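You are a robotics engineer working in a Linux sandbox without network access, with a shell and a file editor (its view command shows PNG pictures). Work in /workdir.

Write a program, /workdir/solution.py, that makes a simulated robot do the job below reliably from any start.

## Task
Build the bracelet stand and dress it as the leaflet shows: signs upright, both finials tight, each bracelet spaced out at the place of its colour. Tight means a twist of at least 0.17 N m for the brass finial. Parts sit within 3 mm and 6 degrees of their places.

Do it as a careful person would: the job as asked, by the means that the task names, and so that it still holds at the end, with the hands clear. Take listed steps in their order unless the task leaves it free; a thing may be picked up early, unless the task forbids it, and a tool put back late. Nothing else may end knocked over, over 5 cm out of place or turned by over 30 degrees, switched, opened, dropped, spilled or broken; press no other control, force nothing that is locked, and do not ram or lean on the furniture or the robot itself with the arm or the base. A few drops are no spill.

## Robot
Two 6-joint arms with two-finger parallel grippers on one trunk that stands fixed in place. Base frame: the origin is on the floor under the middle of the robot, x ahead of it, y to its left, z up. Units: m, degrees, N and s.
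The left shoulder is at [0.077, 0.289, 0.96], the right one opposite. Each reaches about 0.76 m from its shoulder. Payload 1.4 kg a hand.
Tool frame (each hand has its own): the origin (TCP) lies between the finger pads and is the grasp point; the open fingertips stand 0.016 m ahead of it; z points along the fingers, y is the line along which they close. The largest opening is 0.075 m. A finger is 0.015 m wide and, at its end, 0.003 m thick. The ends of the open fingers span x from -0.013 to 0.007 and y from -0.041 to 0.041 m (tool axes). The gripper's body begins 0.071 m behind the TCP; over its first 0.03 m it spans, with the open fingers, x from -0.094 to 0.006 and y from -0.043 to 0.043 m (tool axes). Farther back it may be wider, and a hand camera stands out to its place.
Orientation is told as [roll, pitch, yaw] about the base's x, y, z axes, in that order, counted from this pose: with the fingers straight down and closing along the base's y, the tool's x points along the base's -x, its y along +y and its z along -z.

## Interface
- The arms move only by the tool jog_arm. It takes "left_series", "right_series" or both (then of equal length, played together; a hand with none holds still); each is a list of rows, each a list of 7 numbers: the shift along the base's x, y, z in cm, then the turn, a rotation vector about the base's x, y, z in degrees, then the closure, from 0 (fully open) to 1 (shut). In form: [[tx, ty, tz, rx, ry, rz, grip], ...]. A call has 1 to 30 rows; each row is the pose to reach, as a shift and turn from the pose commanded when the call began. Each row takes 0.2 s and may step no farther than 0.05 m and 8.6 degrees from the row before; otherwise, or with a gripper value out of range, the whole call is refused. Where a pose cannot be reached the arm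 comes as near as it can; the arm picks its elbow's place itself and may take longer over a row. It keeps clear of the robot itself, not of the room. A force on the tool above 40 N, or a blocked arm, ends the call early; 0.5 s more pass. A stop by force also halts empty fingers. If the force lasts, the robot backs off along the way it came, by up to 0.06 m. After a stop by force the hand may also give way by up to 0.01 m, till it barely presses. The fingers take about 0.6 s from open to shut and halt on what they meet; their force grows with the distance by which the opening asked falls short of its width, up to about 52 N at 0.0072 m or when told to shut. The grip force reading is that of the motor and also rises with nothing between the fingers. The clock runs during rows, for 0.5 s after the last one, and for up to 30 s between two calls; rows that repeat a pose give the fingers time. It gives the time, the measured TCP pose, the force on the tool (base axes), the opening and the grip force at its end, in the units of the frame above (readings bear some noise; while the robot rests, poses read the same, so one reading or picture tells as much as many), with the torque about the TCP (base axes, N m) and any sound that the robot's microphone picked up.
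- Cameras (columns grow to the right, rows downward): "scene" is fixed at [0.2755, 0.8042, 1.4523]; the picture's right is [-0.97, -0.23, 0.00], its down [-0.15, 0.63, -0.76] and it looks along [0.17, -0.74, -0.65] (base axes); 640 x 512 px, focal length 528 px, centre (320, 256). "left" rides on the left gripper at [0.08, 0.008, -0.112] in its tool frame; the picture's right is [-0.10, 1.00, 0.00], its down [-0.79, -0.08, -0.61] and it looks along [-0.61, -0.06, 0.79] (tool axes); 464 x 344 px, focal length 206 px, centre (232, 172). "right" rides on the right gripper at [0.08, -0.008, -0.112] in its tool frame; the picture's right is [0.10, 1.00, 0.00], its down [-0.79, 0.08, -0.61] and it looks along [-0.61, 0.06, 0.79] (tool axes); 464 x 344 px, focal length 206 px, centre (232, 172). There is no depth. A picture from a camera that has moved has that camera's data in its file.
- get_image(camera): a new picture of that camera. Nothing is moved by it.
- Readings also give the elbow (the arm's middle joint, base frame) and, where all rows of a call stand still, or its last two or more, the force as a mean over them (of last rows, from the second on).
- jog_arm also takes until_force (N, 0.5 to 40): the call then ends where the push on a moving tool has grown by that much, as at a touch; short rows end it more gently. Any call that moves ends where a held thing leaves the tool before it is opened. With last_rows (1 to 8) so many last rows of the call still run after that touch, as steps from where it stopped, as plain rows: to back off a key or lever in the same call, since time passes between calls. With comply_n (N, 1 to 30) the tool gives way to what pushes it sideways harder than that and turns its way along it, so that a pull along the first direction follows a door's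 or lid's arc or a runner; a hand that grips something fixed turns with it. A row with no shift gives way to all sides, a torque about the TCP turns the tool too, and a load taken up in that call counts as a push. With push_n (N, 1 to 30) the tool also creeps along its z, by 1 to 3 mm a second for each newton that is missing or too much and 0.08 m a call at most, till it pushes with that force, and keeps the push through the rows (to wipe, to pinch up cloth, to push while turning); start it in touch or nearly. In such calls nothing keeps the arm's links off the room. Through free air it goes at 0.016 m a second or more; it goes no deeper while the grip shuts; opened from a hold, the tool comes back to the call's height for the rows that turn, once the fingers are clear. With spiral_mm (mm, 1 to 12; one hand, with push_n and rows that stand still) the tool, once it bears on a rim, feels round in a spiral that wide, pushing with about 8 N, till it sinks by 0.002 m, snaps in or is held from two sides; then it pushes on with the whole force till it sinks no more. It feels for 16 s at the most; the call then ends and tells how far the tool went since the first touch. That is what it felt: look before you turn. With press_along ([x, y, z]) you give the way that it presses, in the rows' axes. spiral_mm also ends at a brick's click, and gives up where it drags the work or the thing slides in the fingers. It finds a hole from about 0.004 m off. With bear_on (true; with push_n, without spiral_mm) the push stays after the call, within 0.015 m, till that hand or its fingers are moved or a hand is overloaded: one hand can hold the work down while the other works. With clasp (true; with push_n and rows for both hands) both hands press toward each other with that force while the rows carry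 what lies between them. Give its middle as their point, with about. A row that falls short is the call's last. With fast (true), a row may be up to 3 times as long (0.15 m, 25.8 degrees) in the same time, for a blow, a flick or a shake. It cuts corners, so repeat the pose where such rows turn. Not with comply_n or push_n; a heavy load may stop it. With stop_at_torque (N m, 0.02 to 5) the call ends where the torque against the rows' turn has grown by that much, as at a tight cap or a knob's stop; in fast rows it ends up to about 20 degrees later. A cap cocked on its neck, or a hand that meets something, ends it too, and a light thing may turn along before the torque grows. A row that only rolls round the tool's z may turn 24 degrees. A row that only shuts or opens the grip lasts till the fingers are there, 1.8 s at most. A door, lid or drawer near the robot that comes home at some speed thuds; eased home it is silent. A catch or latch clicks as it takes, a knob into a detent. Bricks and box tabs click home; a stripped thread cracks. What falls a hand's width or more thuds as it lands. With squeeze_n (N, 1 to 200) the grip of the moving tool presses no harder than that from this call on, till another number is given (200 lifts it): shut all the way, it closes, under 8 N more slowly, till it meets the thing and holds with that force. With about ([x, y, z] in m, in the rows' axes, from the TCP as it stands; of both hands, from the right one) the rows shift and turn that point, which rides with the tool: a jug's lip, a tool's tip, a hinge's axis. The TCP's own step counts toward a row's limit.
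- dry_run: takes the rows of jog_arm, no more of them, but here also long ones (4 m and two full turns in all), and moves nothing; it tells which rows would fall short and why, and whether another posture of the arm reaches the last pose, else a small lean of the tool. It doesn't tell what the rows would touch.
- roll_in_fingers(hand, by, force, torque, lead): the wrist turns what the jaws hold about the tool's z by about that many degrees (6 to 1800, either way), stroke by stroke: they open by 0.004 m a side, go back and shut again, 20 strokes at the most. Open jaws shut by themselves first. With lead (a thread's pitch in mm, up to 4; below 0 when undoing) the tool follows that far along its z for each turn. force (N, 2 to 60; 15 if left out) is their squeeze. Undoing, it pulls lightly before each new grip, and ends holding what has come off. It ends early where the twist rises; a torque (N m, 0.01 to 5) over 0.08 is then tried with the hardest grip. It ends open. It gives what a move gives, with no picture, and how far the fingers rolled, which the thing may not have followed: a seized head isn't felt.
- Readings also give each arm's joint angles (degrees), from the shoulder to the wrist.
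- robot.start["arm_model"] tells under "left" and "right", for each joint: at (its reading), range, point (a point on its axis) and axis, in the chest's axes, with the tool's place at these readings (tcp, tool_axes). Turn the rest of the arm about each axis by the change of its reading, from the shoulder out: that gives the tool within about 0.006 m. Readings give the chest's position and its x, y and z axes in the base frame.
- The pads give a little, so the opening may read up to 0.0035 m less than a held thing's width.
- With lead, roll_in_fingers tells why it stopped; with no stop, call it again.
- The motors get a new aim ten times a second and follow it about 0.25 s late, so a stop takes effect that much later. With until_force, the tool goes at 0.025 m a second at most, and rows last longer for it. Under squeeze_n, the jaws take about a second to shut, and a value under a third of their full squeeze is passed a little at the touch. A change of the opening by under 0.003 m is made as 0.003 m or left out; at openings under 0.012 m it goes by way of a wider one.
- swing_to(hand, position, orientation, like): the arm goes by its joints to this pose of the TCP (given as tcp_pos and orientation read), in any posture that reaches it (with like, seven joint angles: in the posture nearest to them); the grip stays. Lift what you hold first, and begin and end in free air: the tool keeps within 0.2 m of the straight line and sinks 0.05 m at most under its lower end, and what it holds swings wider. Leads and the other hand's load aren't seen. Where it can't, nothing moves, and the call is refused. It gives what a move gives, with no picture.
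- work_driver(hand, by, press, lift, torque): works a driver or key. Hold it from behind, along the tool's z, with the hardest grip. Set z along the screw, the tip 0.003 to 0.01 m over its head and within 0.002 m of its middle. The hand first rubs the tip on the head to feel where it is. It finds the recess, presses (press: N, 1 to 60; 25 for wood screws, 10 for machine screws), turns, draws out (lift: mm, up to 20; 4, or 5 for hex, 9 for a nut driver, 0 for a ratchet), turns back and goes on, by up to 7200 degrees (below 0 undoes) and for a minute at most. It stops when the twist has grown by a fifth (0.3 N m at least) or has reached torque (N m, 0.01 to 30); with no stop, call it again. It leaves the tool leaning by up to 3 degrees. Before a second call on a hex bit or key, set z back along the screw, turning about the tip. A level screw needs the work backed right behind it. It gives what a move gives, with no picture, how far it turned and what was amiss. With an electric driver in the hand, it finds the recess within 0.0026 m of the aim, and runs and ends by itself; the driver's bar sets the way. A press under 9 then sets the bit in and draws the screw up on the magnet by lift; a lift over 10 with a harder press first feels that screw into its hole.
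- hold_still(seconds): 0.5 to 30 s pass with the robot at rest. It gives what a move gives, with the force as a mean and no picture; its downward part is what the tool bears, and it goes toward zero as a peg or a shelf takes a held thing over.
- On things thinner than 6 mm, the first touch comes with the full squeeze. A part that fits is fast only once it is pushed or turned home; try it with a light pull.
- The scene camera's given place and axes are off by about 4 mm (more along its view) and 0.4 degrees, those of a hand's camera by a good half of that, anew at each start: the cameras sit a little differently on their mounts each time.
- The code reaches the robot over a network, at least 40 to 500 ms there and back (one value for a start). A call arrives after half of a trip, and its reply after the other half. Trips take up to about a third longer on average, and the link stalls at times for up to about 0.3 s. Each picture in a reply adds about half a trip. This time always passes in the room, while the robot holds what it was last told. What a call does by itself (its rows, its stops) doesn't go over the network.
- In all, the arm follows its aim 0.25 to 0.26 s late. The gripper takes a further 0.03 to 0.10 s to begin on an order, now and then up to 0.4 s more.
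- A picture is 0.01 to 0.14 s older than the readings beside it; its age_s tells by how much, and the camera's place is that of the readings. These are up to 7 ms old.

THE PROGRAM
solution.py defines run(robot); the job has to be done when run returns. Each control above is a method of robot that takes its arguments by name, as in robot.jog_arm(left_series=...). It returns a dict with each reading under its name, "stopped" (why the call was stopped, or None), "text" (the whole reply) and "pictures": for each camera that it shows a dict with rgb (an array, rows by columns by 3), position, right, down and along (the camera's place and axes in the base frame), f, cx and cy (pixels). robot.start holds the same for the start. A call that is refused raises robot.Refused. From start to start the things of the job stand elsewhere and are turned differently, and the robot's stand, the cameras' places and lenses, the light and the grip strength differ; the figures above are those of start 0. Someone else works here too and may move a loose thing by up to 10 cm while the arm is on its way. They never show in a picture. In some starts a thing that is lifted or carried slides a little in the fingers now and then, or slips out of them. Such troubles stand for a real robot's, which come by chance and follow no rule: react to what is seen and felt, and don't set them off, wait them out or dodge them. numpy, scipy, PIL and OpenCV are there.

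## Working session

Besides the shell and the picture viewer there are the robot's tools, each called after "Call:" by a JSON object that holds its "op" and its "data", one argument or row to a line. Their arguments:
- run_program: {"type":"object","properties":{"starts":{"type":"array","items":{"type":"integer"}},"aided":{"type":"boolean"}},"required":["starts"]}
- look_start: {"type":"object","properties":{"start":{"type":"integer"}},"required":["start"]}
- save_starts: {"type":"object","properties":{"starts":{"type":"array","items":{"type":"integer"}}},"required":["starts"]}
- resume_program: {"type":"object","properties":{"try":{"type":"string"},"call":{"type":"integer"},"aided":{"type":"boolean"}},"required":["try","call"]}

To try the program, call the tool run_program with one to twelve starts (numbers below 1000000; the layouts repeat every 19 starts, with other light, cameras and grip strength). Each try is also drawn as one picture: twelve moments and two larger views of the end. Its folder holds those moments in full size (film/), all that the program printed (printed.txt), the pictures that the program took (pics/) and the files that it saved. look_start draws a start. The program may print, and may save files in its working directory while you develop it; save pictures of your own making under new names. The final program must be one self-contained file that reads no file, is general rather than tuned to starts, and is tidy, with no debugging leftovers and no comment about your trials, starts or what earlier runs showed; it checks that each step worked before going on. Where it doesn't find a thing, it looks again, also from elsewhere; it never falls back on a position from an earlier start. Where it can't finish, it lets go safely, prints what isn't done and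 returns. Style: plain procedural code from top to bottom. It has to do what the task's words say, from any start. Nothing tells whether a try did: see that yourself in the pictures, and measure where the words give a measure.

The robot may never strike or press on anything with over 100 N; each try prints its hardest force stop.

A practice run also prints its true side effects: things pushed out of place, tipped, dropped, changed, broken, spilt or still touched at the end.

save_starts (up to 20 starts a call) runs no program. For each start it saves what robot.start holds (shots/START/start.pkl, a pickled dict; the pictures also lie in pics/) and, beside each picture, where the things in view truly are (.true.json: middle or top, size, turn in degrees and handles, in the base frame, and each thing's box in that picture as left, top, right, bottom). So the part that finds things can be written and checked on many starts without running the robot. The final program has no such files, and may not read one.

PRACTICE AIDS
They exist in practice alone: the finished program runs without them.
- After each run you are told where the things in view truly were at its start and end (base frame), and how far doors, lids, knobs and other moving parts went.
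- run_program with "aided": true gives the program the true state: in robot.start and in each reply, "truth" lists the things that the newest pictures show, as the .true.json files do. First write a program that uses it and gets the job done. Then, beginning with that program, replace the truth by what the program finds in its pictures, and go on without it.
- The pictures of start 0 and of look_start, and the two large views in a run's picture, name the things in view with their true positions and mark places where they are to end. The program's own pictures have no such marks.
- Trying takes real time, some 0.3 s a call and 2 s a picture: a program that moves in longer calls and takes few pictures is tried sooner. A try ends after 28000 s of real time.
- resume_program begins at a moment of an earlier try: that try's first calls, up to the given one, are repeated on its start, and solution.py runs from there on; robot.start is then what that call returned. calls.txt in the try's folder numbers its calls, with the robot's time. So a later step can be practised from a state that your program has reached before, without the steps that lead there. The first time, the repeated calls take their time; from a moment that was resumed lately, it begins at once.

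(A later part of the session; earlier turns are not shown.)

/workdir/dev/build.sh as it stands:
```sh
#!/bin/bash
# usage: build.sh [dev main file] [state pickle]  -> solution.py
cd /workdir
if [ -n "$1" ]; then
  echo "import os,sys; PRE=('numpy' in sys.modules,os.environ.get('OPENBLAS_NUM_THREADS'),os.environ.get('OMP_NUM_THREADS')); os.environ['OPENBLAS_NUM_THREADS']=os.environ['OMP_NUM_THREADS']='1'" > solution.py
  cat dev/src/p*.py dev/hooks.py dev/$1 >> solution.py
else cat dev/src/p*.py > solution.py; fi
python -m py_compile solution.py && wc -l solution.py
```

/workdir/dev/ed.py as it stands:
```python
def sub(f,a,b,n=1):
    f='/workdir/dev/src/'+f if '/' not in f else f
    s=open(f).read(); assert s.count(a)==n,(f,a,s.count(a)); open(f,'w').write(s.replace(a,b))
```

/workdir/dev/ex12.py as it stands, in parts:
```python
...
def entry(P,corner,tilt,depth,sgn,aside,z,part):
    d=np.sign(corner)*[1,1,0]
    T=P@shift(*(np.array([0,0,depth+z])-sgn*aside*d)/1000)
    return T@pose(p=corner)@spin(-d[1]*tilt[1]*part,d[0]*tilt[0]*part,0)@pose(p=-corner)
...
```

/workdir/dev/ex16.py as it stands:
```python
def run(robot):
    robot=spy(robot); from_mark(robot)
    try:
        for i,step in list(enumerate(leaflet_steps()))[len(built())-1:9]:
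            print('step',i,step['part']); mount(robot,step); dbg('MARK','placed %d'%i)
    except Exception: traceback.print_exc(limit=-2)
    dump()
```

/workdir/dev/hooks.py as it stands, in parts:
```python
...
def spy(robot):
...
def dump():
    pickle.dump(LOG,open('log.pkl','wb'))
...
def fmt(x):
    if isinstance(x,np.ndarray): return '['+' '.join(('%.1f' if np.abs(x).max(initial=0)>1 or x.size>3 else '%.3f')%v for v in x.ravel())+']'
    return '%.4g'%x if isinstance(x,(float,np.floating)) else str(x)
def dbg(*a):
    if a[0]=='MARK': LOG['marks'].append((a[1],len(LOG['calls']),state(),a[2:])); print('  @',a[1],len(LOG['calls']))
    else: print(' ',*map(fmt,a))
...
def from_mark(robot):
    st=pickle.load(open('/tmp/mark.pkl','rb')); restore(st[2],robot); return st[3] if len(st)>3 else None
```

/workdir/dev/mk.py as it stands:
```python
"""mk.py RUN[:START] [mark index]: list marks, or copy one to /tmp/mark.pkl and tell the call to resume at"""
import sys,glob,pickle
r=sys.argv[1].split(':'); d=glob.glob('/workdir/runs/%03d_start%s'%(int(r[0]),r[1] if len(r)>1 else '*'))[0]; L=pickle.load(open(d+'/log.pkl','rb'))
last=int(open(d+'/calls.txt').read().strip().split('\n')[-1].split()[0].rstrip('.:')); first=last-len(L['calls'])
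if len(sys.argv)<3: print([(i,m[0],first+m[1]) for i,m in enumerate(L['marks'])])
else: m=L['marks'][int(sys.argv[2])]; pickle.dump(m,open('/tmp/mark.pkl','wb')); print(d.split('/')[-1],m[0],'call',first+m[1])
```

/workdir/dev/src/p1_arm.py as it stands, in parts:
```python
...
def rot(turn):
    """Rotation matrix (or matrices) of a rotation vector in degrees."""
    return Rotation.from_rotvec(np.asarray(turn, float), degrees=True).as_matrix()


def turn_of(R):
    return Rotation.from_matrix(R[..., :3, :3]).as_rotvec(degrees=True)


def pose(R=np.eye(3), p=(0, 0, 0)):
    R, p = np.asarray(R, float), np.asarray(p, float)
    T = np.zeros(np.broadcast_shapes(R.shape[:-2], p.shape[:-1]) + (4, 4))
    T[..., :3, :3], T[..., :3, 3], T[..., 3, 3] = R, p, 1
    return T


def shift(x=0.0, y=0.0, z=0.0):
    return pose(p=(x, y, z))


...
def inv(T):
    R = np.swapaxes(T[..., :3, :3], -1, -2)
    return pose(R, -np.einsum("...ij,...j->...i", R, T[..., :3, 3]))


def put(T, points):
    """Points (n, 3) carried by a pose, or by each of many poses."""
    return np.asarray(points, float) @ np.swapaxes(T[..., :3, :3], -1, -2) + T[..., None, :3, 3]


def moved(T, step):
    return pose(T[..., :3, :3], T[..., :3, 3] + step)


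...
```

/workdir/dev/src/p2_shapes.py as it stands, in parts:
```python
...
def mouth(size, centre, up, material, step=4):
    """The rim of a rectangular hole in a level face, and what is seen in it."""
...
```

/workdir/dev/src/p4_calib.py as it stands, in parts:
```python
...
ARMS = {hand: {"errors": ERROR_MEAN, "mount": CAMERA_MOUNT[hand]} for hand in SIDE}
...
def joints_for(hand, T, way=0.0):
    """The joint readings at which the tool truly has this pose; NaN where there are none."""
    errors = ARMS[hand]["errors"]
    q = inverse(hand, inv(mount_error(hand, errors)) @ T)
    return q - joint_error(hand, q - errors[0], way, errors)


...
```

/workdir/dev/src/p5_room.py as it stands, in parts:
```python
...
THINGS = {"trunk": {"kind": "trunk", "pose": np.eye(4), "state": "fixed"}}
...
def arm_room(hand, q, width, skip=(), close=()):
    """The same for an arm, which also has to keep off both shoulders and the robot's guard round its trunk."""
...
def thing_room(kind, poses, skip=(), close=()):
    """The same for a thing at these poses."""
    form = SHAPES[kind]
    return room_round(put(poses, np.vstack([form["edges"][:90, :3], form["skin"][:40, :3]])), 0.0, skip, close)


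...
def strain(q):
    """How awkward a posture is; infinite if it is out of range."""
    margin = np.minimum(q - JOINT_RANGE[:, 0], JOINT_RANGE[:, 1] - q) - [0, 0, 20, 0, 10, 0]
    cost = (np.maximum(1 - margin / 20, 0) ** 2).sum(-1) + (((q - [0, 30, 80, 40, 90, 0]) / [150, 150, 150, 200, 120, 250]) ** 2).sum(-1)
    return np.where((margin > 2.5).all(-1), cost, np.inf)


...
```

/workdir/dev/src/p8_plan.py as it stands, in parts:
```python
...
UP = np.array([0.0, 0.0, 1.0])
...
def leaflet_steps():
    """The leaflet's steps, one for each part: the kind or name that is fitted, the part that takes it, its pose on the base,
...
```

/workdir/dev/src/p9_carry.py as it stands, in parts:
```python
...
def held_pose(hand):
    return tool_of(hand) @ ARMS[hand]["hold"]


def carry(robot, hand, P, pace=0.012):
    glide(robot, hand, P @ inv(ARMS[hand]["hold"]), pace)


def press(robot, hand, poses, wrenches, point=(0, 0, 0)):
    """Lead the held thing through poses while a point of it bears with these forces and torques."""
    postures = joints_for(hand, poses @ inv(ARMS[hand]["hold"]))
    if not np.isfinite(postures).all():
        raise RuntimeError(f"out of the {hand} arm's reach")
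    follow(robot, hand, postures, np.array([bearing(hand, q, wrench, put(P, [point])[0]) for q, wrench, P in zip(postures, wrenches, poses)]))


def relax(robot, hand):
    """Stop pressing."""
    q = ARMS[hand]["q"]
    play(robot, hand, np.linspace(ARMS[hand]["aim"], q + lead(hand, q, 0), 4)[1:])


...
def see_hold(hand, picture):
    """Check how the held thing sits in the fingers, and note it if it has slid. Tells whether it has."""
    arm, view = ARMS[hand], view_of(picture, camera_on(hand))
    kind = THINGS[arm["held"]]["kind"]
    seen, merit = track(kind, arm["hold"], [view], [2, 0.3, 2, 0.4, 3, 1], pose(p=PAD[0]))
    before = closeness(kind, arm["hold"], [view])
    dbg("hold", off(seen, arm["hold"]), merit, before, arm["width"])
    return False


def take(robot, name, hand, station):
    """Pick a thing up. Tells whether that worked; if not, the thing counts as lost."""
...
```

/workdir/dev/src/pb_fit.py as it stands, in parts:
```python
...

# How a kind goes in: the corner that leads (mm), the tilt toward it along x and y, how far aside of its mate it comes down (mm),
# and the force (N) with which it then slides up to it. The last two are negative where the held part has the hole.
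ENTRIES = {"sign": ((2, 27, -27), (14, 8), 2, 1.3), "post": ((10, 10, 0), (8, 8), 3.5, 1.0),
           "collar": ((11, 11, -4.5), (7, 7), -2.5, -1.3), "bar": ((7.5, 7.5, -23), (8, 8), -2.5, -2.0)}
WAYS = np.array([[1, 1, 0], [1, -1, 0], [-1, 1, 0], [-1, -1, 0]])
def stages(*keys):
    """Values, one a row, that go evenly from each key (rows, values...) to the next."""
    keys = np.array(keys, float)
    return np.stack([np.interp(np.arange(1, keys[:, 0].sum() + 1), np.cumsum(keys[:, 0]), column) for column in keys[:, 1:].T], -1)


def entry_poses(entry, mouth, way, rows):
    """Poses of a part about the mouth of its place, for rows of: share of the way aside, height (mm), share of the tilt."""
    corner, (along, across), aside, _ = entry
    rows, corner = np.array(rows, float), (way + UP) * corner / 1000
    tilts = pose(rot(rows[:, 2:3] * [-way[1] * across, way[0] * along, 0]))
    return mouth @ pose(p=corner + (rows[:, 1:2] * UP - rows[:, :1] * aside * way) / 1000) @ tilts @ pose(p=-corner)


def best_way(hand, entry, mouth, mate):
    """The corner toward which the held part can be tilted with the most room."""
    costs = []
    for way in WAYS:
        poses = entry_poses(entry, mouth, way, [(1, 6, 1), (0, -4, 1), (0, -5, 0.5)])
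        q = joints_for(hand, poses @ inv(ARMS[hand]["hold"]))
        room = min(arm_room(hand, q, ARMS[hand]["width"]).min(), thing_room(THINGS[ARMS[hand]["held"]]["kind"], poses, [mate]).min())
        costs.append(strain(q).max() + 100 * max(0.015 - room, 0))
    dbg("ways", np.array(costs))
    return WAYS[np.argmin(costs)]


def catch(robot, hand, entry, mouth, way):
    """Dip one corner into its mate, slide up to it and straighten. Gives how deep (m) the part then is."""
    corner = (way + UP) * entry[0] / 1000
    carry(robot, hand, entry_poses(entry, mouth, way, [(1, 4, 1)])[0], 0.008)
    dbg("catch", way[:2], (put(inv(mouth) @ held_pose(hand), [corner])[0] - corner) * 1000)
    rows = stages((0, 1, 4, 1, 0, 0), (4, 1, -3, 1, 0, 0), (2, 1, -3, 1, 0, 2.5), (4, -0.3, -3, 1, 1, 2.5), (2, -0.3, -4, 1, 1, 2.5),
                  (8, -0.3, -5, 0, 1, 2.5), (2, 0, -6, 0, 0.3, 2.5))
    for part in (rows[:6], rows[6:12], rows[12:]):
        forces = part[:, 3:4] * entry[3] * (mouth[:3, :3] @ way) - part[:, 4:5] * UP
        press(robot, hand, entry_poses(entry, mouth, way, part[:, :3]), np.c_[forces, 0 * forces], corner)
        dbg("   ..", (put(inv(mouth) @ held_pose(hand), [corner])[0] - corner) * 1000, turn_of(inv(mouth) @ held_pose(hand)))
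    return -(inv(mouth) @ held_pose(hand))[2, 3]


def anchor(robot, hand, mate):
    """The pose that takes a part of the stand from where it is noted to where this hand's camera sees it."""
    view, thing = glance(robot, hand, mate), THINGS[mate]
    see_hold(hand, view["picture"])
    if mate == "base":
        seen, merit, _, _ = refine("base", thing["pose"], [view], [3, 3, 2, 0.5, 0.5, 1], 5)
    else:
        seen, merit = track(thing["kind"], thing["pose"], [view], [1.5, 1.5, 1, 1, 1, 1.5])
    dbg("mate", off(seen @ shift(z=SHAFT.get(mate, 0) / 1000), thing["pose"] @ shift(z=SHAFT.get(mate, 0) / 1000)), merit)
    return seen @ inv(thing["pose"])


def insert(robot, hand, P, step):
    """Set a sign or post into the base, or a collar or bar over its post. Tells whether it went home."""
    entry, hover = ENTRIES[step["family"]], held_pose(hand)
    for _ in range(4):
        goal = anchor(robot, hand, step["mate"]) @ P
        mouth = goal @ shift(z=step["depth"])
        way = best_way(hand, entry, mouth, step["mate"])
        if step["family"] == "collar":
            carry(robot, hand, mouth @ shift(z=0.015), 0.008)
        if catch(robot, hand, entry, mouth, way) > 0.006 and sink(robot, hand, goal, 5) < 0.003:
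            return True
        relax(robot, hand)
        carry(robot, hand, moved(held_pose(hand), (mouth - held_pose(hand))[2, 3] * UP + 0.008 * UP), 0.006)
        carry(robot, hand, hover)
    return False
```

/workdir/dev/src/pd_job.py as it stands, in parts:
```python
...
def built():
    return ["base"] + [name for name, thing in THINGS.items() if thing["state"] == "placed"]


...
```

Call:
{"op": "resume_program", "data": {
  "try": "029_start1",
  "call": 192
}}

```text
start 1: the program ran to its end; ended at 860 s after 121 calls; force stops 0; side effects: bar post high is still touched; picture: runs/030_start1/film.png
truly, at the start (base frame, m): weighted stand base middle [0.469, -0.025, 0.754], turned 80.0 degrees; short oak post middle [0.505, 0.2, 0.809], turned -90.0 degrees; square brass collar middle [0.582, 0.15, 0.744], turned 129.0 degrees; velvet bar middle [0.401, 0.306, 0.763], turned -90.0 degrees; tall oak post middle [0.505, 0.26, 0.852], turned -90.0 degrees; square brass collar middle [0.563, 0.307, 0.744], turned 179.0 degrees; velvet bar middle [0.39, -0.308, 0.763], turned -90.0 degrees; sign plate middle [0.51, -0.245, 0.773], turned -90.0 degrees; sign plate middle [0.55, -0.245, 0.773], turned -90.0 degrees; sign plate middle [0.47, -0.245, 0.773], turned -90.0 degrees; wide laced bracelet middle [0.276, -0.363, 0.778], turned -103.0 degrees; wide laced bracelet middle [0.251, 0.143, 0.75], turned 166.0 degrees; wide laced bracelet middle [0.297, 0.334, 0.778], turned -87.0 degrees; wide laced bracelet middle [0.285, -0.052, 0.75], turned -156.0 degrees; wide laced bracelet middle [0.299, 0.286, 0.778], turned -87.0 degrees; wide laced bracelet middle [0.264, 0.472, 0.75], turned 96.0 degrees
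truly, at the end (base frame, m): weighted stand base middle [0.363, 0.014, 0.754], turned -88.0 degrees; short oak post middle [0.505, 0.2, 0.809], turned -90.0 degrees; square brass collar middle [0.582, 0.15, 0.744], turned 129.0 degrees; velvet bar middle [0.401, 0.306, 0.763], turned -90.0 degrees; tall oak post middle [0.427, 0.017, 0.885], turned -88.0 degrees; square brass collar middle [0.563, 0.307, 0.744], turned 179.0 degrees; velvet bar middle [0.39, -0.308, 0.763], turned -90.0 degrees; sign plate middle [0.277, 0.011, 0.773], turned -89.0 degrees; sign plate middle [0.279, -0.053, 0.773], turned -88.0 degrees; wide laced bracelet middle [0.276, -0.363, 0.778], turned -103.0 degrees; wide laced bracelet middle [0.25, 0.145, 0.75], turned -133.0 degrees; wide laced bracelet middle [0.297, 0.334, 0.778], turned -87.0 degrees; wide laced bracelet middle [0.356, -0.523, 0.774], turned -158.0 degrees; wide laced bracelet middle [0.299, 0.286, 0.778], turned -87.0 degrees; wide laced bracelet middle [0.264, 0.472, 0.75], turned 96.0 degrees; wide laced bracelet middle [0.251, -0.183, 0.75], turned -106.0 degrees
 [1.3 1.3 0.9 1.2]
  catch [-1.000 1.000] [1.7 -1.4 6.4]
     .. [0.4 -4.0 -2.5] [-8.3 -13.7 0.3]
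     .. [-1.3 -2.1 -6.4] [-8.8 -14.1 0.1]
     .. [-2.0 -2.0 -1.4] [-0.696 -0.240 0.499]
  hold [-1.1 -0.2 -0.5 0.1 0.1 0.1] 0.6896 0.2128 0.053
  mate [-0.1 0.6 -0.6 -0.1 -0.0 0.0] 0.969
  ways [1.3 1.3 0.9 1.2]
  catch [-1.000 1.000] [1.1 -2.4 5.7]
     .. [0.8 -4.4 -6.0] [-8.5 -13.9 0.1]
     .. [-1.1 -1.6 -6.5] [-8.2 -13.7 -0.3]
     .. [-1.7 -1.6 -1.0] [-0.496 -0.558 0.585]
  hold [-1.0 -0.2 -0.6 0.1 0.1 0.1] 0.691 0.2154 0.053
  mate [0.3 0.4 -0.4 -0.1 -0.0 -0.0] 0.9769
  ways [1.3 1.3 0.9 1.2]
  catch [-1.000 1.000] [1.9 -0.1 4.7]
     .. [0.5 -4.7 -6.2] [-8.5 -13.9 0.3]
     .. [-1.5 -2.8 -6.7] [-8.3 -13.7 -0.3]
     .. [-1.8 -2.8 -1.3] [-0.501 -0.129 0.622]
  @ hover cream sign 83
  hold [-1.1 -0.2 -0.5 0.1 -0.0 0.1] 0.6826 0.2045 0.053
  mate [0.2 0.4 -0.5 -0.1 -0.1 0.0] 0.9507
  ways [1.3 1.3 0.9 1.2]
  catch [-1.000 1.000] [1.9 -1.0 5.2]
     .. [0.7 -4.7 -6.5] [-8.5 -13.9 0.3]
     .. [-1.3 -2.8 -6.6] [-8.4 -13.6 -0.3]
     .. [-1.8 -2.3 -1.3] [-0.601 -0.098 0.594]
  hold [-1.1 -0.2 -0.4 0.1 0.0 0.2] 0.6847 0.2067 0.053
  mate [0.2 0.4 -0.5 -0.1 -0.0 0.1] 0.922
  ways [1.3 1.3 0.9 1.2]
  catch [-1.000 1.000] [0.8 -0.8 5.1]
     .. [1.1 -6.1 -6.3] [-9.0 -13.8 0.3]
     .. [-1.2 -3.8 -6.6] [-8.7 -13.6 -0.1]
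     .. [-1.2 -3.7 -1.5] [-0.702 -0.025 0.518]
  hold [-1.2 -0.2 -0.4 0.1 -0.0 0.2] 0.6904 0.2002 0.053
  mate [0.8 0.1 -0.2 -0.1 -0.1 -0.0] 0.9658
  ways [1.3 1.3 0.9 1.2]
  catch [-1.000 1.000] [0.8 -1.0 5.0]
     .. [1.9 -5.0 -1.7] [-8.5 -14.0 0.1]
     .. [-2.2 1.6 -5.5] [-7.8 -13.7 -0.3]
     .. [-1.9 -0.1 -12.3] [-0.294 0.020 0.346]
  sunk [-0.5 -0.8 -0.6 -0.1 0.1 -0.1]
  @ placed 2 108
step 3 tall post
  take tall post left [0.513 0.257 0.746] tool z [0.342 0.003 -0.940]
  seen [0.4 -0.2 -0.0 0.1 0.0 -0.8] 0.6671
  seen [-0.5 0.6 -0.2 -0.1 -0.0 -0.5] 0.6827
  at [0.5 0.4 0.0 -0.2 -0.3 0.1]
  width 0.019 0.02
  hold [-0.4 -0.5 0.8 0.1 -0.2 -0.2] 0.7705 0.652 0.019
  @ hover tall post 120
  hold [-0.4 -0.3 0.6 0.1 -0.3 -0.1] 0.7972 0.7264 0.019
  mate [-0.1 -0.6 0.0 -0.0 -0.1 -0.1] 0.9444
  ways [0.1 nan 0.1 0.2]
Traceback (most recent call last):
  File "solution.py", line 1472, in carry
    glide(robot, hand, P @ inv(ARMS[hand]["hold"]), pace)
    ~~~~~^^^^^^^^^^^^^^^^^^^^^^^^^^^^^^^^^^^^^^^^^^^^^^^^
  File "solution.py", line 1069, in glide
    raise RuntimeError(f"out of the {hand} arm's reach")
RuntimeError: out of the left arm's reach
```

```bash
cd /workdir; head -70 runs/030_start1/printed.txt
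```

```text
step 0 black sign
  take black sign right [0.554 -0.249 0.772] tool z [0.175 0.000 -0.985]
  seen [-0.4 -0.4 -0.1 0.0 -0.0 -0.3] 0.6944
  seen [0.4 1.3 -0.1 -0.0 -0.0 0.2] 0.6885
  at [-0.5 -0.8 2.1 0.0 -0.0 0.1]
  width 0.053 0.054
  hold [-1.7 0.0 -0.2 -0.0 -0.5 0.4] 0.6962 0.3301 0.053
  @ hover black sign 12
  hold [-0.3 0.1 -0.5 -0.0 2.3 0.1] 0.6022 0.4342 0.053
  mate [1.1 -0.6 -0.5 0.0 -0.0 -0.1] 0.9623
  ways [0.2 0.2 0.4 0.7]
  catch [1.000 -1.000] [-1.6 1.3 4.7]
     .. [-1.8 1.7 -1.7] [7.8 13.9 0.0]
     .. [0.8 -0.8 -6.5] [7.9 14.1 0.3]
     .. [0.9 -1.4 -10.7] [-0.087 -0.060 -0.184]
  sunk [-1.0 -0.3 -1.1 -0.1 0.0 0.1]
  @ placed 0 21
step 1 red sign
  take red sign right [0.474 -0.249 0.773] tool z [0.176 -0.003 -0.984]
  seen [-0.2 -0.1 -0.1 -0.0 -0.0 0.3] 0.6891
  seen [0.3 0.0 -0.2 -0.0 -0.0 0.3] 0.719
  at [-0.0 0.2 -0.9 -0.1 -0.2 0.1]
  width 0.053 0.054
  hold [-1.4 -0.0 0.1 0.0 -0.4 0.2] 0.8251 0.3342 0.053
  @ hover red sign 31
  hold [-0.9 -0.1 -0.5 0.0 -0.1 0.2] 0.7698 0.3634 0.053
  mate [1.2 -0.6 -0.3 0.1 -0.1 -0.0] 0.9784
  ways [1.3 0.7 1.4 1.1]
  catch [1.000 -1.000] [-2.1 1.6 4.1]
     .. [-3.1 0.9 -0.7] [7.7 14.1 -0.3]
     .. [-0.4 -1.4 -1.6] [8.2 14.3 0.1]
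     .. [0.4 -0.8 -10.2] [-0.158 -0.131 -0.061]
  sunk [-0.6 -0.3 -0.3 -0.1 0.0 0.0]
  @ placed 1 40
step 2 cream sign
  take cream sign right [0.514 -0.249 0.773] tool z [0.176 -0.004 -0.984]
  seen [-0.4 0.4 -0.0 -0.0 -0.0 0.3] 0.5436
  seen [-0.0 -0.2 -0.1 -0.0 -0.0 0.3] 0.6735
  at [0.3 0.3 1.0 0.2 -0.4 0.3]
  width 0.053 0.054
  hold [-1.0 -0.1 -0.7 0.1 -0.2 0.1] 0.6568 0.2698 0.053
  @ hover cream sign 50
  hold [-1.0 -0.2 -0.6 0.1 0.1 0.1] 0.6819 0.2095 0.053
  mate [1.1 -0.1 -0.7 0.0 -0.0 -0.0] 0.9606
  ways [1.3 1.3 1.0 1.3]
  catch [-1.000 1.000] [0.2 -0.8 4.6]
     .. [0.2 -5.1 -2.0] [-8.5 -14.0 0.3]
     .. [-1.9 -1.6 -6.5] [-8.3 -13.6 -0.2]
     .. [-2.8 -1.6 -0.9] [-0.408 -0.034 0.669]
  hold [-1.0 -0.2 -0.5 0.1 0.1 0.1] 0.6848 0.2103 0.053
  mate [0.5 0.1 -0.5 -0.1 -0.0 -0.0] 0.9685
  ways [1.3 1.3 0.9 1.2]
  catch [-1.000 1.000] [1.7 -1.4 6.4]
     .. [0.4 -4.0 -2.5] [-8.3 -13.7 0.3]
     .. [-1.3 -2.1 -6.4] [-8.8 -14.1 0.1]
     .. [-2.0 -2.0 -1.4] [-0.696 -0.240 0.499]
  hold [-1.1 -0.2 -0.5 0.1 0.1 0.1] 0.6896 0.2128 0.053
  mate [-0.1 0.6 -0.6 -0.1 -0.0 0.0] 0.969
  ways [1.3 1.3 0.9 1.2]
  catch [-1.000 1.000] [1.1 -2.4 5.7]
     .. [0.8 -4.4 -6.0] [-8.5 -13.9 0.1]
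     .. [-1.1 -1.6 -6.5] [-8.2 -13.7 -0.3]
     .. [-1.7 -1.6 -1.0] [-0.496 -0.558 0.585]
  hold [-1.0 -0.2 -0.6 0.1 0.1 0.1] 0.691 0.2154 0.053
  mate [0.3 0.4 -0.4 -0.1 -0.0 -0.0] 0.9769
  ways [1.3 1.3 0.9 1.2]
  catch [-1.000 1.000] [1.9 -0.1 4.7]
     .. [0.5 -4.7 -6.2] [-8.5 -13.9 0.3]
     .. [-1.5 -2.8 -6.7] [-8.3 -13.7 -0.3]
     .. [-1.8 -2.8 -1.3] [-0.501 -0.129 0.622]
```

```bash
cd /workdir/dev; export OMP_NUM_THREADS=1 OPENBLAS_NUM_THREADS=1; python - <<'E'
from ed import sub
sub('p9_carry.py','''    return False


def take''','''    if merit > before + 0.15:
        arm["hold"] = seen
    return False


def take''')
s=open('src/pb_fit.py').read()
a=s.index('def entry_poses'); b=s.index('def anchor')
s=s[:a]+'''def entry_poses(entry, mouth, way, rows):
    """Poses of a part about the mouth of its place, for rows of: share of the way aside, height (mm), shares of both tilts."""
    corner, (along, across), aside, _ = entry
    rows, corner = np.array(rows, float), (way + UP) * corner / 1000
    tilts = pose(rot(rows[:, [3, 2, 2]] * [-way[1] * across, way[0] * along, 0]))
    return mouth @ pose(p=corner + (rows[:, 1:2] * UP - rows[:, :1] * aside * way) / 1000) @ tilts @ pose(p=-corner)


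def best_ways(hand, entry, mouth, mate):
    """The corners toward which the held part can be tilted, first the one with the most room."""
    costs = []
    for way in WAYS:
        poses = entry_poses(entry, mouth, way, [(1, 6, 1, 1), (0, -4, 1, 1), (0, -4, 0, 1)])
        q = joints_for(hand, poses @ inv(ARMS[hand]["hold"]))
        room = min(arm_room(hand, q, ARMS[hand]["width"]).min(), thing_room(THINGS[ARMS[hand]["held"]]["kind"], poses, [mate]).min())
        costs.append(strain(q).max() + 100 * max(0.015 - room, 0) if room > 0 else np.inf)
    dbg("ways", np.array(costs))
    return [WAYS[k] for k in np.argsort(costs) if np.isfinite(costs[k])]


def catch(robot, hand, entry, mouth, way):
    """Dip one corner into its mate, slide up to it and straighten, first one way and then the other.
    Gives how deep (m) the part then is."""
    corner = (way + UP) * entry[0] / 1000
    carry(robot, hand, entry_poses(entry, mouth, way, [(1, 4, 1, 1)])[0], 0.008)
    dbg("catch", way[:2], (put(inv(mouth) @ held_pose(hand), [corner])[0] - corner) * 1000)
    rows = stages((0, 1, 4, 1, 1, 0, 0), (4, 1, -3, 1, 1, 0, 0), (2, 1, -3, 1, 1, 0, 2), (4, -0.3, -3, 1, 1, 1.3, 2), (2, -0.3, -4, 1, 1, 1.3, 2),
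                  (5, -0.3, -4, 0, 1, 2.2, 1.5), (1, -0.3, -4, 0, 1, 2.2, 1.5), (6, -0.3, -5, 0, 0, 1.5, 2.5), (3, 0, -6, 0, 0, 0.3, 3.5))
    for part in np.split(rows, [6, 12, 18]):
        forces = part[:, 4:5] * entry[3] * (mouth[:3, :3] @ way) - part[:, 5:6] * UP
        press(robot, hand, entry_poses(entry, mouth, way, part[:, :4]), np.c_[forces, 0 * forces], corner)
        dbg("   ..", (put(inv(mouth) @ held_pose(hand), [corner])[0] - corner) * 1000, turn_of(inv(mouth) @ held_pose(hand)))
    return -(inv(mouth) @ held_pose(hand))[2, 3]


'''+s[b:]
s=s.replace('''    for _ in range(4):
        goal =''','''    for attempt in range(4):
        goal =''').replace('''        way = best_way(hand, entry, mouth, step["mate"])
''','''        if not (ways := best_ways(hand, entry, mouth, step["mate"])):
            return False
        way = ways[attempt % len(ways)]
''')
open('src/pb_fit.py','w').write(s)
E
cat > ex17.py <<'E'
def run(robot):
    robot=spy(robot); hand,P,back=from_mark(robot); step=leaflet_steps()[len(built())-1]; rng=np.random.default_rng(1)
    N=int(open('/tmp/n').read()); entry,hover=ENTRIES[step['family']],held_pose(hand)
    import builtins; lines=[]; g=globals(); old=g['dbg']
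    try:
        goal=anchor(robot,hand,step['mate'])@P; ways=best_ways(hand,entry,goal@shift(z=step['depth']),step['mate'])
        g['dbg']=lambda *a: lines.append(fmt(a[2] if a[0]=='catch' else a[1]))
        if step['family']=='collar': hover=goal@shift(z=step['depth']+.015); carry(robot,hand,hover)
        for k in range(N):
            d=rng.normal(size=2)*.0009*(k>=len(ways)); mouth=moved(goal@shift(z=step['depth']),np.r_[d,0]); way=ways[k%len(ways)]; lines.clear()
            z=catch(robot,hand,entry,mouth,way); print(way[:2],fmt(d*1000),'OK ' if z>.006 else 'BAD',*lines)
            relax(robot,hand); carry(robot,hand,moved(held_pose(hand),(mouth-held_pose(hand))[2,3]*UP+.008*UP),.006); carry(robot,hand,hover)
        g['dbg']=old; anchor(robot,hand,step['mate'])
    except Exception: traceback.print_exc(limit=-2)
    dump()
E
python mk.py 30; python mk.py 30 4; echo 16 > /tmp/n; ./build.sh ex17.py
```

```text
[(0, 'hover black sign', 204), (1, 'placed 0', 213), (2, 'hover red sign', 223), (3, 'placed 1', 232), (4, 'hover cream sign', 242), (5, 'hover cream sign', 275), (6, 'placed 2', 300), (7, 'hover tall post', 312)]
030_start1 hover cream sign call 242
1893 solution.py
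```

Call:
{"op": "resume_program", "data": {
  "try": "030_start1",
  "call": 242
}}

```text
start 1: the program ran to its end; ended at 1026 s after 130 calls; force stops 0; side effects: bar sign cream is still touched; picture: runs/031_start1/film.png
truly, at the start (base frame, m): weighted stand base middle [0.469, -0.025, 0.754], turned 80.0 degrees; short oak post middle [0.505, 0.2, 0.809], turned -90.0 degrees; square brass collar middle [0.582, 0.15, 0.744], turned 129.0 degrees; velvet bar middle [0.401, 0.306, 0.763], turned -90.0 degrees; tall oak post middle [0.505, 0.26, 0.852], turned -90.0 degrees; square brass collar middle [0.563, 0.307, 0.744], turned 179.0 degrees; velvet bar middle [0.39, -0.308, 0.763], turned -90.0 degrees; sign plate middle [0.51, -0.245, 0.773], turned -90.0 degrees; sign plate middle [0.55, -0.245, 0.773], turned -90.0 degrees; sign plate middle [0.47, -0.245, 0.773], turned -90.0 degrees; wide laced bracelet middle [0.276, -0.363, 0.778], turned -103.0 degrees; wide laced bracelet middle [0.251, 0.143, 0.75], turned 166.0 degrees; wide laced bracelet middle [0.297, 0.334, 0.778], turned -87.0 degrees; wide laced bracelet middle [0.285, -0.052, 0.75], turned -156.0 degrees; wide laced bracelet middle [0.299, 0.286, 0.778], turned -87.0 degrees; wide laced bracelet middle [0.264, 0.472, 0.75], turned 96.0 degrees
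truly, at the end (base frame, m): weighted stand base middle [0.363, 0.014, 0.754], turned -88.0 degrees; short oak post middle [0.505, 0.2, 0.809], turned -90.0 degrees; square brass collar middle [0.582, 0.15, 0.744], turned 129.0 degrees; velvet bar middle [0.401, 0.306, 0.763], turned -90.0 degrees; tall oak post middle [0.505, 0.26, 0.852], turned -90.0 degrees; square brass collar middle [0.563, 0.307, 0.744], turned 179.0 degrees; velvet bar middle [0.39, -0.308, 0.763], turned -90.0 degrees; sign plate middle [0.272, 0.069, 0.804], turned -89.0 degrees; sign plate middle [0.277, 0.011, 0.773], turned -89.0 degrees; sign plate middle [0.279, -0.053, 0.773], turned -88.0 degrees; wide laced bracelet middle [0.276, -0.363, 0.778], turned -103.0 degrees; wide laced bracelet middle [0.25, 0.145, 0.75], turned 29.0 degrees; wide laced bracelet middle [0.297, 0.334, 0.778], turned -87.0 degrees; wide laced bracelet middle [0.299, 0.286, 0.778], turned -87.0 degrees; wide laced bracelet middle [0.264, 0.472, 0.75], turned 96.0 degrees; wide laced bracelet middle [0.251, -0.183, 0.75], turned -106.0 degrees
  hold [-1.0 -0.2 -0.6 0.1 0.1 0.1] 0.6771 0.2074 0.053
  mate [0.8 -0.2 -0.4 0.0 -0.0 -0.0] 0.9685
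  ways [1.3 1.4 1.0 1.5]
[-1  1] [0.000 0.000] OK  [0.2 -1.1 4.3] [1.1 -6.1 -5.1] [-1.2 -1.6 -5.9] [-2.6 3.7 -4.6] [-1.2 0.0 -11.2]
[1 1] [0.000 -0.000] OK  [-1.9 -1.5 5.3] [-2.7 -0.6 -0.8] [2.7 1.9 -5.4] [3.9 1.3 -5.4] [0.8 -1.2 -14.0]
[ 1 -1] [0.000 0.000] OK  [-2.0 0.8 4.9] [-3.2 1.0 0.1] [2.5 -1.4 -4.3] [3.8 -2.0 -5.6] [2.1 -1.0 -12.1]
[-1 -1] [-0.000 0.000] OK  [1.1 1.5 3.3] [1.4 0.5 -5.1] [-0.7 -0.8 -5.8] [-3.1 -1.6 -5.0] [0.1 -0.7 -9.8]
[-1  1] [0.328 0.265] OK  [1.9 -1.8 4.6] [0.7 -4.3 -5.5] [-1.7 -0.0 -5.7] [-2.9 3.1 -5.9] [-2.2 -0.5 -11.9]
[1 1] [0.026 0.492] BAD [-2.1 -1.7 6.6] [-3.5 -4.3 -0.5] [3.2 1.8 -2.3] [26.4 29.5 0.2] [18.0 18.6 3.4]
[ 1 -1] [-0.663 -0.147] OK  [-2.8 1.3 4.5] [-4.2 0.8 0.4] [1.1 -2.4 -0.6] [5.0 -3.3 -0.3] [2.6 -1.0 -10.8]
[-1 -1] [-0.434 0.539] OK  [0.7 0.9 3.5] [1.4 0.4 -5.3] [-0.9 -1.4 -5.9] [-3.2 -2.1 -4.0] [0.2 -1.3 -9.8]
[-1  1] [0.036 -0.263] OK  [0.7 -2.3 4.7] [0.6 -5.0 -5.4] [-1.3 -2.5 -5.9] [-2.7 3.8 -5.3] [-1.7 -0.0 -12.3]
[1 1] [-0.704 -0.231] OK  [-1.8 -1.6 6.2] [-3.1 -2.7 -0.2] [3.4 2.0 -4.1] [4.3 1.6 -5.6] [1.3 -0.6 -12.9]
[ 1 -1] [0.007 -0.248] OK  [-2.6 0.8 6.4] [-4.3 1.6 0.3] [2.4 -1.2 -4.7] [3.4 -1.8 -5.8] [1.8 -1.0 -12.3]
[-1 -1] [1.2 0.9] OK  [0.8 1.2 3.3] [0.1 -0.6 -5.3] [-1.3 -2.0 -6.6] [-4.1 -2.2 -6.2] [-1.6 -2.1 -12.0]
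[-1  1] [-2.4 -1.7] OK  [0.5 -1.7 5.2] [4.0 -5.8 -5.3] [0.1 4.2 -2.7] [-0.6 5.2 -2.5] [1.4 2.0 -9.6]
[1 1] [-0.157 -0.380] OK  [-1.5 -0.6 5.6] [-1.7 -2.0 -0.1] [2.6 1.7 -6.0] [3.9 1.6 -5.4] [0.6 -0.6 -12.2]
[ 1 -1] [0.192 0.196] OK  [-3.1 2.7 4.5] [-4.2 2.3 -0.1] [1.9 -2.2 -4.6] [3.3 -2.5 -5.3] [0.6 -0.6 -12.5]
[-1 -1] [1.9 -1.0] OK  [0.4 1.5 3.7] [-0.7 1.6 -4.9] [-3.0 0.3 -6.1] [-5.1 -0.6 -5.3] [-2.0 0.3 -10.4]
  hold [-0.1 -0.1 0.1 0.1 -0.1 0.1] 0.7108 0.6908 0.053
  mate [0.1 0.4 -0.5 -0.0 -0.0 0.1] 0.968
```

```bash
cd /workdir; cat runs/031_start1/printed.txt | head -8
```

```text
  hold [-1.0 -0.2 -0.6 0.1 0.1 0.1] 0.6771 0.2074 0.053
  mate [0.8 -0.2 -0.4 0.0 -0.0 -0.0] 0.9685
  ways [1.3 1.4 1.0 1.5]
[-1  1] [0.000 0.000] OK  [0.2 -1.1 4.3] [1.1 -6.1 -5.1] [-1.2 -1.6 -5.9] [-2.6 3.7 -4.6] [-1.2 0.0 -11.2]
[1 1] [0.000 -0.000] OK  [-1.9 -1.5 5.3] [-2.7 -0.6 -0.8] [2.7 1.9 -5.4] [3.9 1.3 -5.4] [0.8 -1.2 -14.0]
[ 1 -1] [0.000 0.000] OK  [-2.0 0.8 4.9] [-3.2 1.0 0.1] [2.5 -1.4 -4.3] [3.8 -2.0 -5.6] [2.1 -1.0 -12.1]
[-1 -1] [-0.000 0.000] OK  [1.1 1.5 3.3] [1.4 0.5 -5.1] [-0.7 -0.8 -5.8] [-3.1 -1.6 -5.0] [0.1 -0.7 -9.8]
[-1  1] [0.328 0.265] OK  [1.9 -1.8 4.6] [0.7 -4.3 -5.5] [-1.7 -0.0 -5.7] [-2.9 3.1 -5.9] [-2.2 -0.5 -11.9]
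```

```bash
cd /workdir/dev; export OMP_NUM_THREADS=1 OPENBLAS_NUM_THREADS=1; python - <<'E'
from ed import sub
s=open('src/pb_fit.py').read()
a=s.index('# How a kind goes in'); b=s.index('WAYS =')
s=s[:a]+'''# How a kind goes in: the corner that leads (mm), and along x and y: the tilt toward it, how far aside of its mate it comes down (mm)
# and the force (N) with which it then slides up to it. The last two are negative where the held part has the hole.
ENTRIES = {"sign": ((2, 27, -27), (14, 8), (1.2, 2.5, 0), (1.1, 1.4, 0)), "post": ((10, 10, 0), (8, 8), (3.5, 3.5, 0), (1, 1, 0)),
           "collar": ((11, 11, -4.5), (7, 7), (-2.5, -2.5, 0), (-1.3, -1.3, 0)), "bar": ((7.5, 7.5, -23), (8, 8), (-2.5, -2.5, 0), (-1.6, -1.6, 0))}
'''+s[b:]
a=s.index('    rows = stages((0, 1, 4'); b=s.index('def anchor')
s=s[:a]+'''    rows = stages((0, 1, 4, 1, 1, 0, 0, 0), (4, 1, -3, 1, 1, 0, 0, 0), (2, 1, -3, 1, 1, 0, 0, 2.5), (4, -0.3, -3, 1, 1, 1.2, 1.2, 2.5),
                  (2, -0.3, -4, 1, 1, 1.2, 1.2, 3), (5, -0.3, -4, 0, 1, 1, 1.8, 2), (1, -0.3, -4, 0, 1, 1, 1.8, 2),
                  (6, -0.3, -5, 0, 0, 0.7, 1.3, 2.5), (3, 0, -6, 0, 0, 0.2, 0.3, 3.5))
    for part in np.split(rows, [6, 12, 18]):
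        forces = (part[:, [4, 5, 5]] * entry[3] * way) @ mouth[:3, :3].T - part[:, 6:7] * UP
        press(robot, hand, entry_poses(entry, mouth, way, part[:, :4]), np.c_[forces, 0 * forces], corner)
        reached = put(inv(mouth) @ held_pose(hand), [corner])[0] - corner
        dbg("   ..", reached * 1000, turn_of(inv(mouth) @ held_pose(hand)))
        if (reached * way * np.sign(entry[3])).max() > 0.006:
            return 0.0
    return -reached[2]


'''+s[b:]
open('src/pb_fit.py','w').write(s)
E
./build.sh ex17.py
```

```text
1897 solution.py
```

Call:
{"op": "resume_program", "data": {
  "try": "030_start1",
  "call": 242
}}

```text
start 1: the program ran to its end; ended at 1026 s after 130 calls; force stops 0; side effects: bar sign cream is still touched; picture: runs/032_start1/film.png
truly, at the start (base frame, m): weighted stand base middle [0.469, -0.025, 0.754], turned 80.0 degrees; short oak post middle [0.505, 0.2, 0.809], turned -90.0 degrees; square brass collar middle [0.582, 0.15, 0.744], turned 129.0 degrees; velvet bar middle [0.401, 0.306, 0.763], turned -90.0 degrees; tall oak post middle [0.505, 0.26, 0.852], turned -90.0 degrees; square brass collar middle [0.563, 0.307, 0.744], turned 179.0 degrees; velvet bar middle [0.39, -0.308, 0.763], turned -90.0 degrees; sign plate middle [0.51, -0.245, 0.773], turned -90.0 degrees; sign plate middle [0.55, -0.245, 0.773], turned -90.0 degrees; sign plate middle [0.47, -0.245, 0.773], turned -90.0 degrees; wide laced bracelet middle [0.276, -0.363, 0.778], turned -103.0 degrees; wide laced bracelet middle [0.251, 0.143, 0.75], turned 166.0 degrees; wide laced bracelet middle [0.297, 0.334, 0.778], turned -87.0 degrees; wide laced bracelet middle [0.285, -0.052, 0.75], turned -156.0 degrees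; wide laced bracelet middle [0.299, 0.286, 0.778], turned -87.0 degrees; wide laced bracelet middle [0.264, 0.472, 0.75], turned 96.0 degrees
truly, at the end (base frame, m): weighted stand base middle [0.363, 0.014, 0.754], turned -88.0 degrees; short oak post middle [0.505, 0.2, 0.809], turned -90.0 degrees; square brass collar middle [0.582, 0.15, 0.744], turned 129.0 degrees; velvet bar middle [0.401, 0.306, 0.763], turned -90.0 degrees; tall oak post middle [0.505, 0.26, 0.852], turned -90.0 degrees; square brass collar middle [0.563, 0.307, 0.744], turned 179.0 degrees; velvet bar middle [0.39, -0.308, 0.763], turned -90.0 degrees; sign plate middle [0.27, 0.071, 0.804], turned -89.0 degrees; sign plate middle [0.277, 0.011, 0.773], turned -89.0 degrees; sign plate middle [0.279, -0.054, 0.773], turned -88.0 degrees; wide laced bracelet middle [0.276, -0.363, 0.778], turned -103.0 degrees; wide laced bracelet middle [0.25, 0.145, 0.75], turned -77.0 degrees; wide laced bracelet middle [0.297, 0.334, 0.778], turned -87.0 degrees; wide laced bracelet middle [0.299, 0.286, 0.778], turned -87.0 degrees; wide laced bracelet middle [0.264, 0.472, 0.75], turned 96.0 degrees; wide laced bracelet middle [0.251, -0.183, 0.75], turned -106.0 degrees
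  hold [-1.0 -0.2 -0.6 0.1 0.1 0.1] 0.675 0.1972 0.053
  mate [0.8 -0.2 -0.4 0.0 -0.0 -0.0] 0.9685
  ways [1.3 1.4 1.0 1.5]
[-1  1] [0.000 0.000] OK  [0.1 -2.2 4.5] [-0.8 -5.3 0.1] [-1.2 -1.2 -6.0] [-1.5 2.9 -7.6] [-0.7 -0.1 -10.3]
[1 1] [0.000 -0.000] OK  [-0.8 -1.7 5.3] [-0.7 -2.4 -1.1] [2.1 1.6 -6.9] [1.6 1.8 -6.6] [0.1 -0.9 -12.8]
[ 1 -1] [0.000 0.000] OK  [-1.1 1.6 5.3] [-2.2 1.9 -0.3] [1.9 -1.6 -5.8] [2.5 -2.5 -7.4] [1.2 -0.6 -11.3]
[-1 -1] [-0.000 0.000] OK  [-0.0 2.4 3.4] [0.8 1.2 -5.1] [-0.3 -0.8 -6.1] [-0.8 -2.6 -6.0] [0.2 -0.8 -10.6]
[-1  1] [0.328 0.265] OK  [1.3 -1.4 4.6] [0.5 -4.2 -5.8] [-1.4 -1.1 -6.1] [-2.1 2.4 -8.4] [-1.6 -0.6 -12.7]
[1 1] [0.026 0.492] OK  [-1.0 -1.6 5.9] [-2.3 -4.3 -0.9] [1.7 1.2 -6.7] [1.3 1.5 -7.9] [-0.0 -1.4 -14.1]
[ 1 -1] [-0.663 -0.147] OK  [-2.3 1.8 5.6] [-2.6 1.3 0.2] [2.8 -1.8 -4.1] [2.8 -2.6 -7.1] [1.9 -1.0 -13.5]
[-1 -1] [-0.434 0.539] OK  [0.1 1.9 4.2] [1.3 1.1 -5.0] [-1.3 -1.3 -6.0] [-0.5 -3.3 -5.2] [0.7 -1.6 -9.5]
[-1  1] [0.036 -0.263] OK  [-0.3 -2.5 4.9] [0.1 -5.4 -5.8] [-1.1 -2.8 -6.5] [-1.9 3.0 -6.8] [-0.9 -0.2 -10.8]
[1 1] [-0.704 -0.231] OK  [-1.3 -2.0 6.8] [-2.3 -2.5 -0.6] [1.8 0.8 -6.2] [1.9 2.1 -6.6] [0.2 -0.7 -12.5]
[ 1 -1] [0.007 -0.248] OK  [-1.8 2.4 6.3] [-3.3 2.0 -0.5] [2.1 -1.5 -5.7] [2.4 -2.7 -6.1] [1.7 -1.4 -12.0]
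[-1 -1] [1.2 0.9] OK  [0.0 1.8 3.2] [-0.0 0.2 -5.3] [-1.3 -2.1 -6.2] [-1.9 -3.2 -6.7] [-1.3 -1.8 -10.8]
[-1  1] [-2.4 -1.7] BAD [0.0 -2.6 5.7] [1.1 -4.4 0.2] [-3.8 1.5 0.1] [-5.5 5.8 0.2] [-3.6 2.4 0.1]
[1 1] [-0.157 -0.380] OK  [-0.0 -0.2 7.9] [-2.1 -3.2 -0.6] [2.0 0.7 -6.4] [1.4 2.2 -6.9] [-0.0 -0.9 -12.9]
[ 1 -1] [0.192 0.196] OK  [-1.4 2.6 4.8] [-3.5 3.1 -0.5] [1.6 -2.1 -5.8] [2.4 -2.8 -6.0] [-0.1 -0.9 -13.7]
[-1 -1] [1.9 -1.0] OK  [-0.1 2.4 4.6] [-0.9 1.3 -4.9] [-2.4 -0.1 -6.3] [-2.5 -1.9 -6.4] [-1.3 0.0 -11.7]
  hold [-0.1 -0.1 0.0 0.1 -0.2 0.1] 0.6995 0.6739 0.053
  mate [0.8 -0.4 -0.4 0.0 0.0 -0.1] 0.9213
```

```bash
cd /workdir/dev; python mk.py 30 7; ./build.sh ex16.py
```

```text
030_start1 hover tall post call 312
1889 solution.py
```

Call:
{"op": "resume_program", "data": {
  "try": "030_start1",
  "call": 312
}}

```text
start 1: the program ran to its end; ended at 1005 s after 62 calls; force stops 0; side effects: bar collar low is still touched; picture: runs/033_start1/film.png
truly, at the start (base frame, m): weighted stand base middle [0.469, -0.025, 0.754], turned 80.0 degrees; short oak post middle [0.505, 0.2, 0.809], turned -90.0 degrees; square brass collar middle [0.582, 0.15, 0.744], turned 129.0 degrees; velvet bar middle [0.401, 0.306, 0.763], turned -90.0 degrees; tall oak post middle [0.505, 0.26, 0.852], turned -90.0 degrees; square brass collar middle [0.563, 0.307, 0.744], turned 179.0 degrees; velvet bar middle [0.39, -0.308, 0.763], turned -90.0 degrees; sign plate middle [0.51, -0.245, 0.773], turned -90.0 degrees; sign plate middle [0.55, -0.245, 0.773], turned -90.0 degrees; sign plate middle [0.47, -0.245, 0.773], turned -90.0 degrees; wide laced bracelet middle [0.276, -0.363, 0.778], turned -103.0 degrees; wide laced bracelet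 middle [0.251, 0.143, 0.75], turned 166.0 degrees; wide laced bracelet middle [0.297, 0.334, 0.778], turned -87.0 degrees; wide laced bracelet middle [0.285, -0.052, 0.75], turned -156.0 degrees; wide laced bracelet middle [0.299, 0.286, 0.778], turned -87.0 degrees; wide laced bracelet middle [0.264, 0.472, 0.75], turned 96.0 degrees
truly, at the end (base frame, m): weighted stand base middle [0.363, 0.014, 0.754], turned -88.0 degrees; short oak post middle [0.333, 0.013, 0.809], turned -88.0 degrees; square brass collar middle [0.334, 0.519, 0.783], turned -134.0 degrees; velvet bar middle [0.401, 0.306, 0.763], turned -90.0 degrees; tall oak post middle [0.429, 0.016, 0.852], turned -88.0 degrees; square brass collar middle [0.608, 0.249, 0.744], turned 179.0 degrees; velvet bar middle [0.39, -0.308, 0.763], turned -90.0 degrees; sign plate middle [0.275, 0.075, 0.773], turned -89.0 degrees; sign plate middle [0.277, 0.011, 0.773], turned -89.0 degrees; sign plate middle [0.279, -0.053, 0.773], turned -88.0 degrees; wide laced bracelet middle [0.276, -0.363, 0.778], turned -103.0 degrees; wide laced bracelet middle [0.25, 0.145, 0.75], turned -101.0 degrees; wide laced bracelet middle [0.297, 0.334, 0.778], turned -87.0 degrees; wide laced bracelet middle [0.356, -0.523, 0.774], turned -158.0 degrees; wide laced bracelet middle [0.299, 0.286, 0.778], turned -87.0 degrees; wide laced bracelet middle [0.264, 0.472, 0.75], turned 96.0 degrees
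step 3 tall post
  @ hover tall post 1
  hold [-0.4 -0.3 0.6 0.1 -0.3 -0.1] 0.7787 0.7061 0.019
  mate [0.2 0.1 0.1 -0.0 -0.1 0.1] 0.9434
  ways [0.1 inf 0.1 0.6]
  catch [-1.000 1.000] [-0.4 -2.2 2.6]
     .. [0.9 0.4 -8.6] [-7.5 -7.6 0.3]
     .. [-0.8 2.8 -9.7] [-7.5 -8.0 -0.0]
     .. [-0.8 3.6 -9.3] [-7.4 0.1 0.2]
     .. [-0.1 2.2 -13.6] [0.554 0.306 0.237]
  sunk [-1.0 1.1 -1.3 0.2 -0.1 -0.1]
  @ placed 3 11
step 4 short post
  take short post left [0.514 0.197 0.746] tool z [0.174 0.001 -0.985]
  seen [-0.6 -1.1 -0.0 -0.0 -0.0 0.1] 0.5213
  seen [-0.8 1.1 -0.1 -0.1 -0.0 -1.1] 0.6405
  at [0.5 -0.5 2.0 -0.1 -0.2 0.2]
  width 0.019 0.02
  hold [-1.0 0.5 -0.0 -0.2 -0.8 0.5] 0.7204 0.4522 0.019
  @ hover short post 21
  hold [0.2 0.1 -0.4 -0.1 -0.2 0.1] 0.6929 0.6679 0.019
  mate [0.2 0.4 -0.3 -0.1 0.0 -0.0] 0.8468
  ways [inf inf 1.2 1.2]
  catch [-1.000 1.000] [0.7 -2.0 3.5]
     .. [1.9 -0.5 -8.8] [-7.4 -7.8 -0.0]
     .. [-0.2 1.0 -9.6] [-7.9 -8.2 -0.2]
     .. [0.3 2.9 -6.8] [-7.7 -0.4 0.1]
     .. [0.3 0.7 -11.7] [0.524 -0.185 -0.095]
  sunk [-0.3 -0.2 -0.1 0.1 -0.0 0.0]
  @ placed 4 31
step 5 collar
  park collar 1 left 5 upright [0.351 0.525]
  take collar 1 left [0.571 0.304 0.744] tool z [0.342 -0.010 -0.940]
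  seen [-0.4 -0.2 0.1 0.0 -0.0 -0.2] 0.7989
  seen [-0.3 -0.2 -0.0 -0.0 0.0 0.1] -0.2286
  park collar 2 left 5 upright [0.351 0.525]
  take collar 2 left [0.588 0.147 0.744] tool z [0.208 -0.274 -0.939]
  seen [1.1 -0.4 0.1 -0.0 0.0 1.9] 0.8103
  seen [0.3 -0.6 0.1 0.0 -0.0 0.2] 0.8463
  at [-0.4 -0.1 2.0 0.1 -0.2 -0.1]
  width 0.039 0.04
  hold [0.1 0.1 0.6 -0.0 0.2 -0.0] 0.8248 0.5814 0.039
  sunk [-7.2 -3.5 1.3 -0.7 1.1 0.1]
  take collar 2 left [0.351 0.525 0.744] tool z [0.542 -0.542 -0.643]
  seen [-6.8 -7.7 0.9 -0.1 0.0 -0.3] 0.7908
  seen [0.4 0.6 0.6 0.0 0.0 0.1] 0.784
  at [-1.9 -3.1 -1.1 -0.8 0.2 -0.0]
  width 0.039 0.04
  hold [-0.1 -0.0 -0.0 -0.0 0.1 0.4] 0.617 0.5247 0.039
Traceback (most recent call last):
  File "solution.py", line 1824, in mount
    if arm["held"] and deliver(robot, hand, step):
                       ~~~~~~~^^^^^^^^^^^^^^^^^^^
  File "solution.py", line 1809, in deliver
    raise RuntimeError("no way to put the " + name + " in its place")
RuntimeError: no way to put the collar 2 in its place
```

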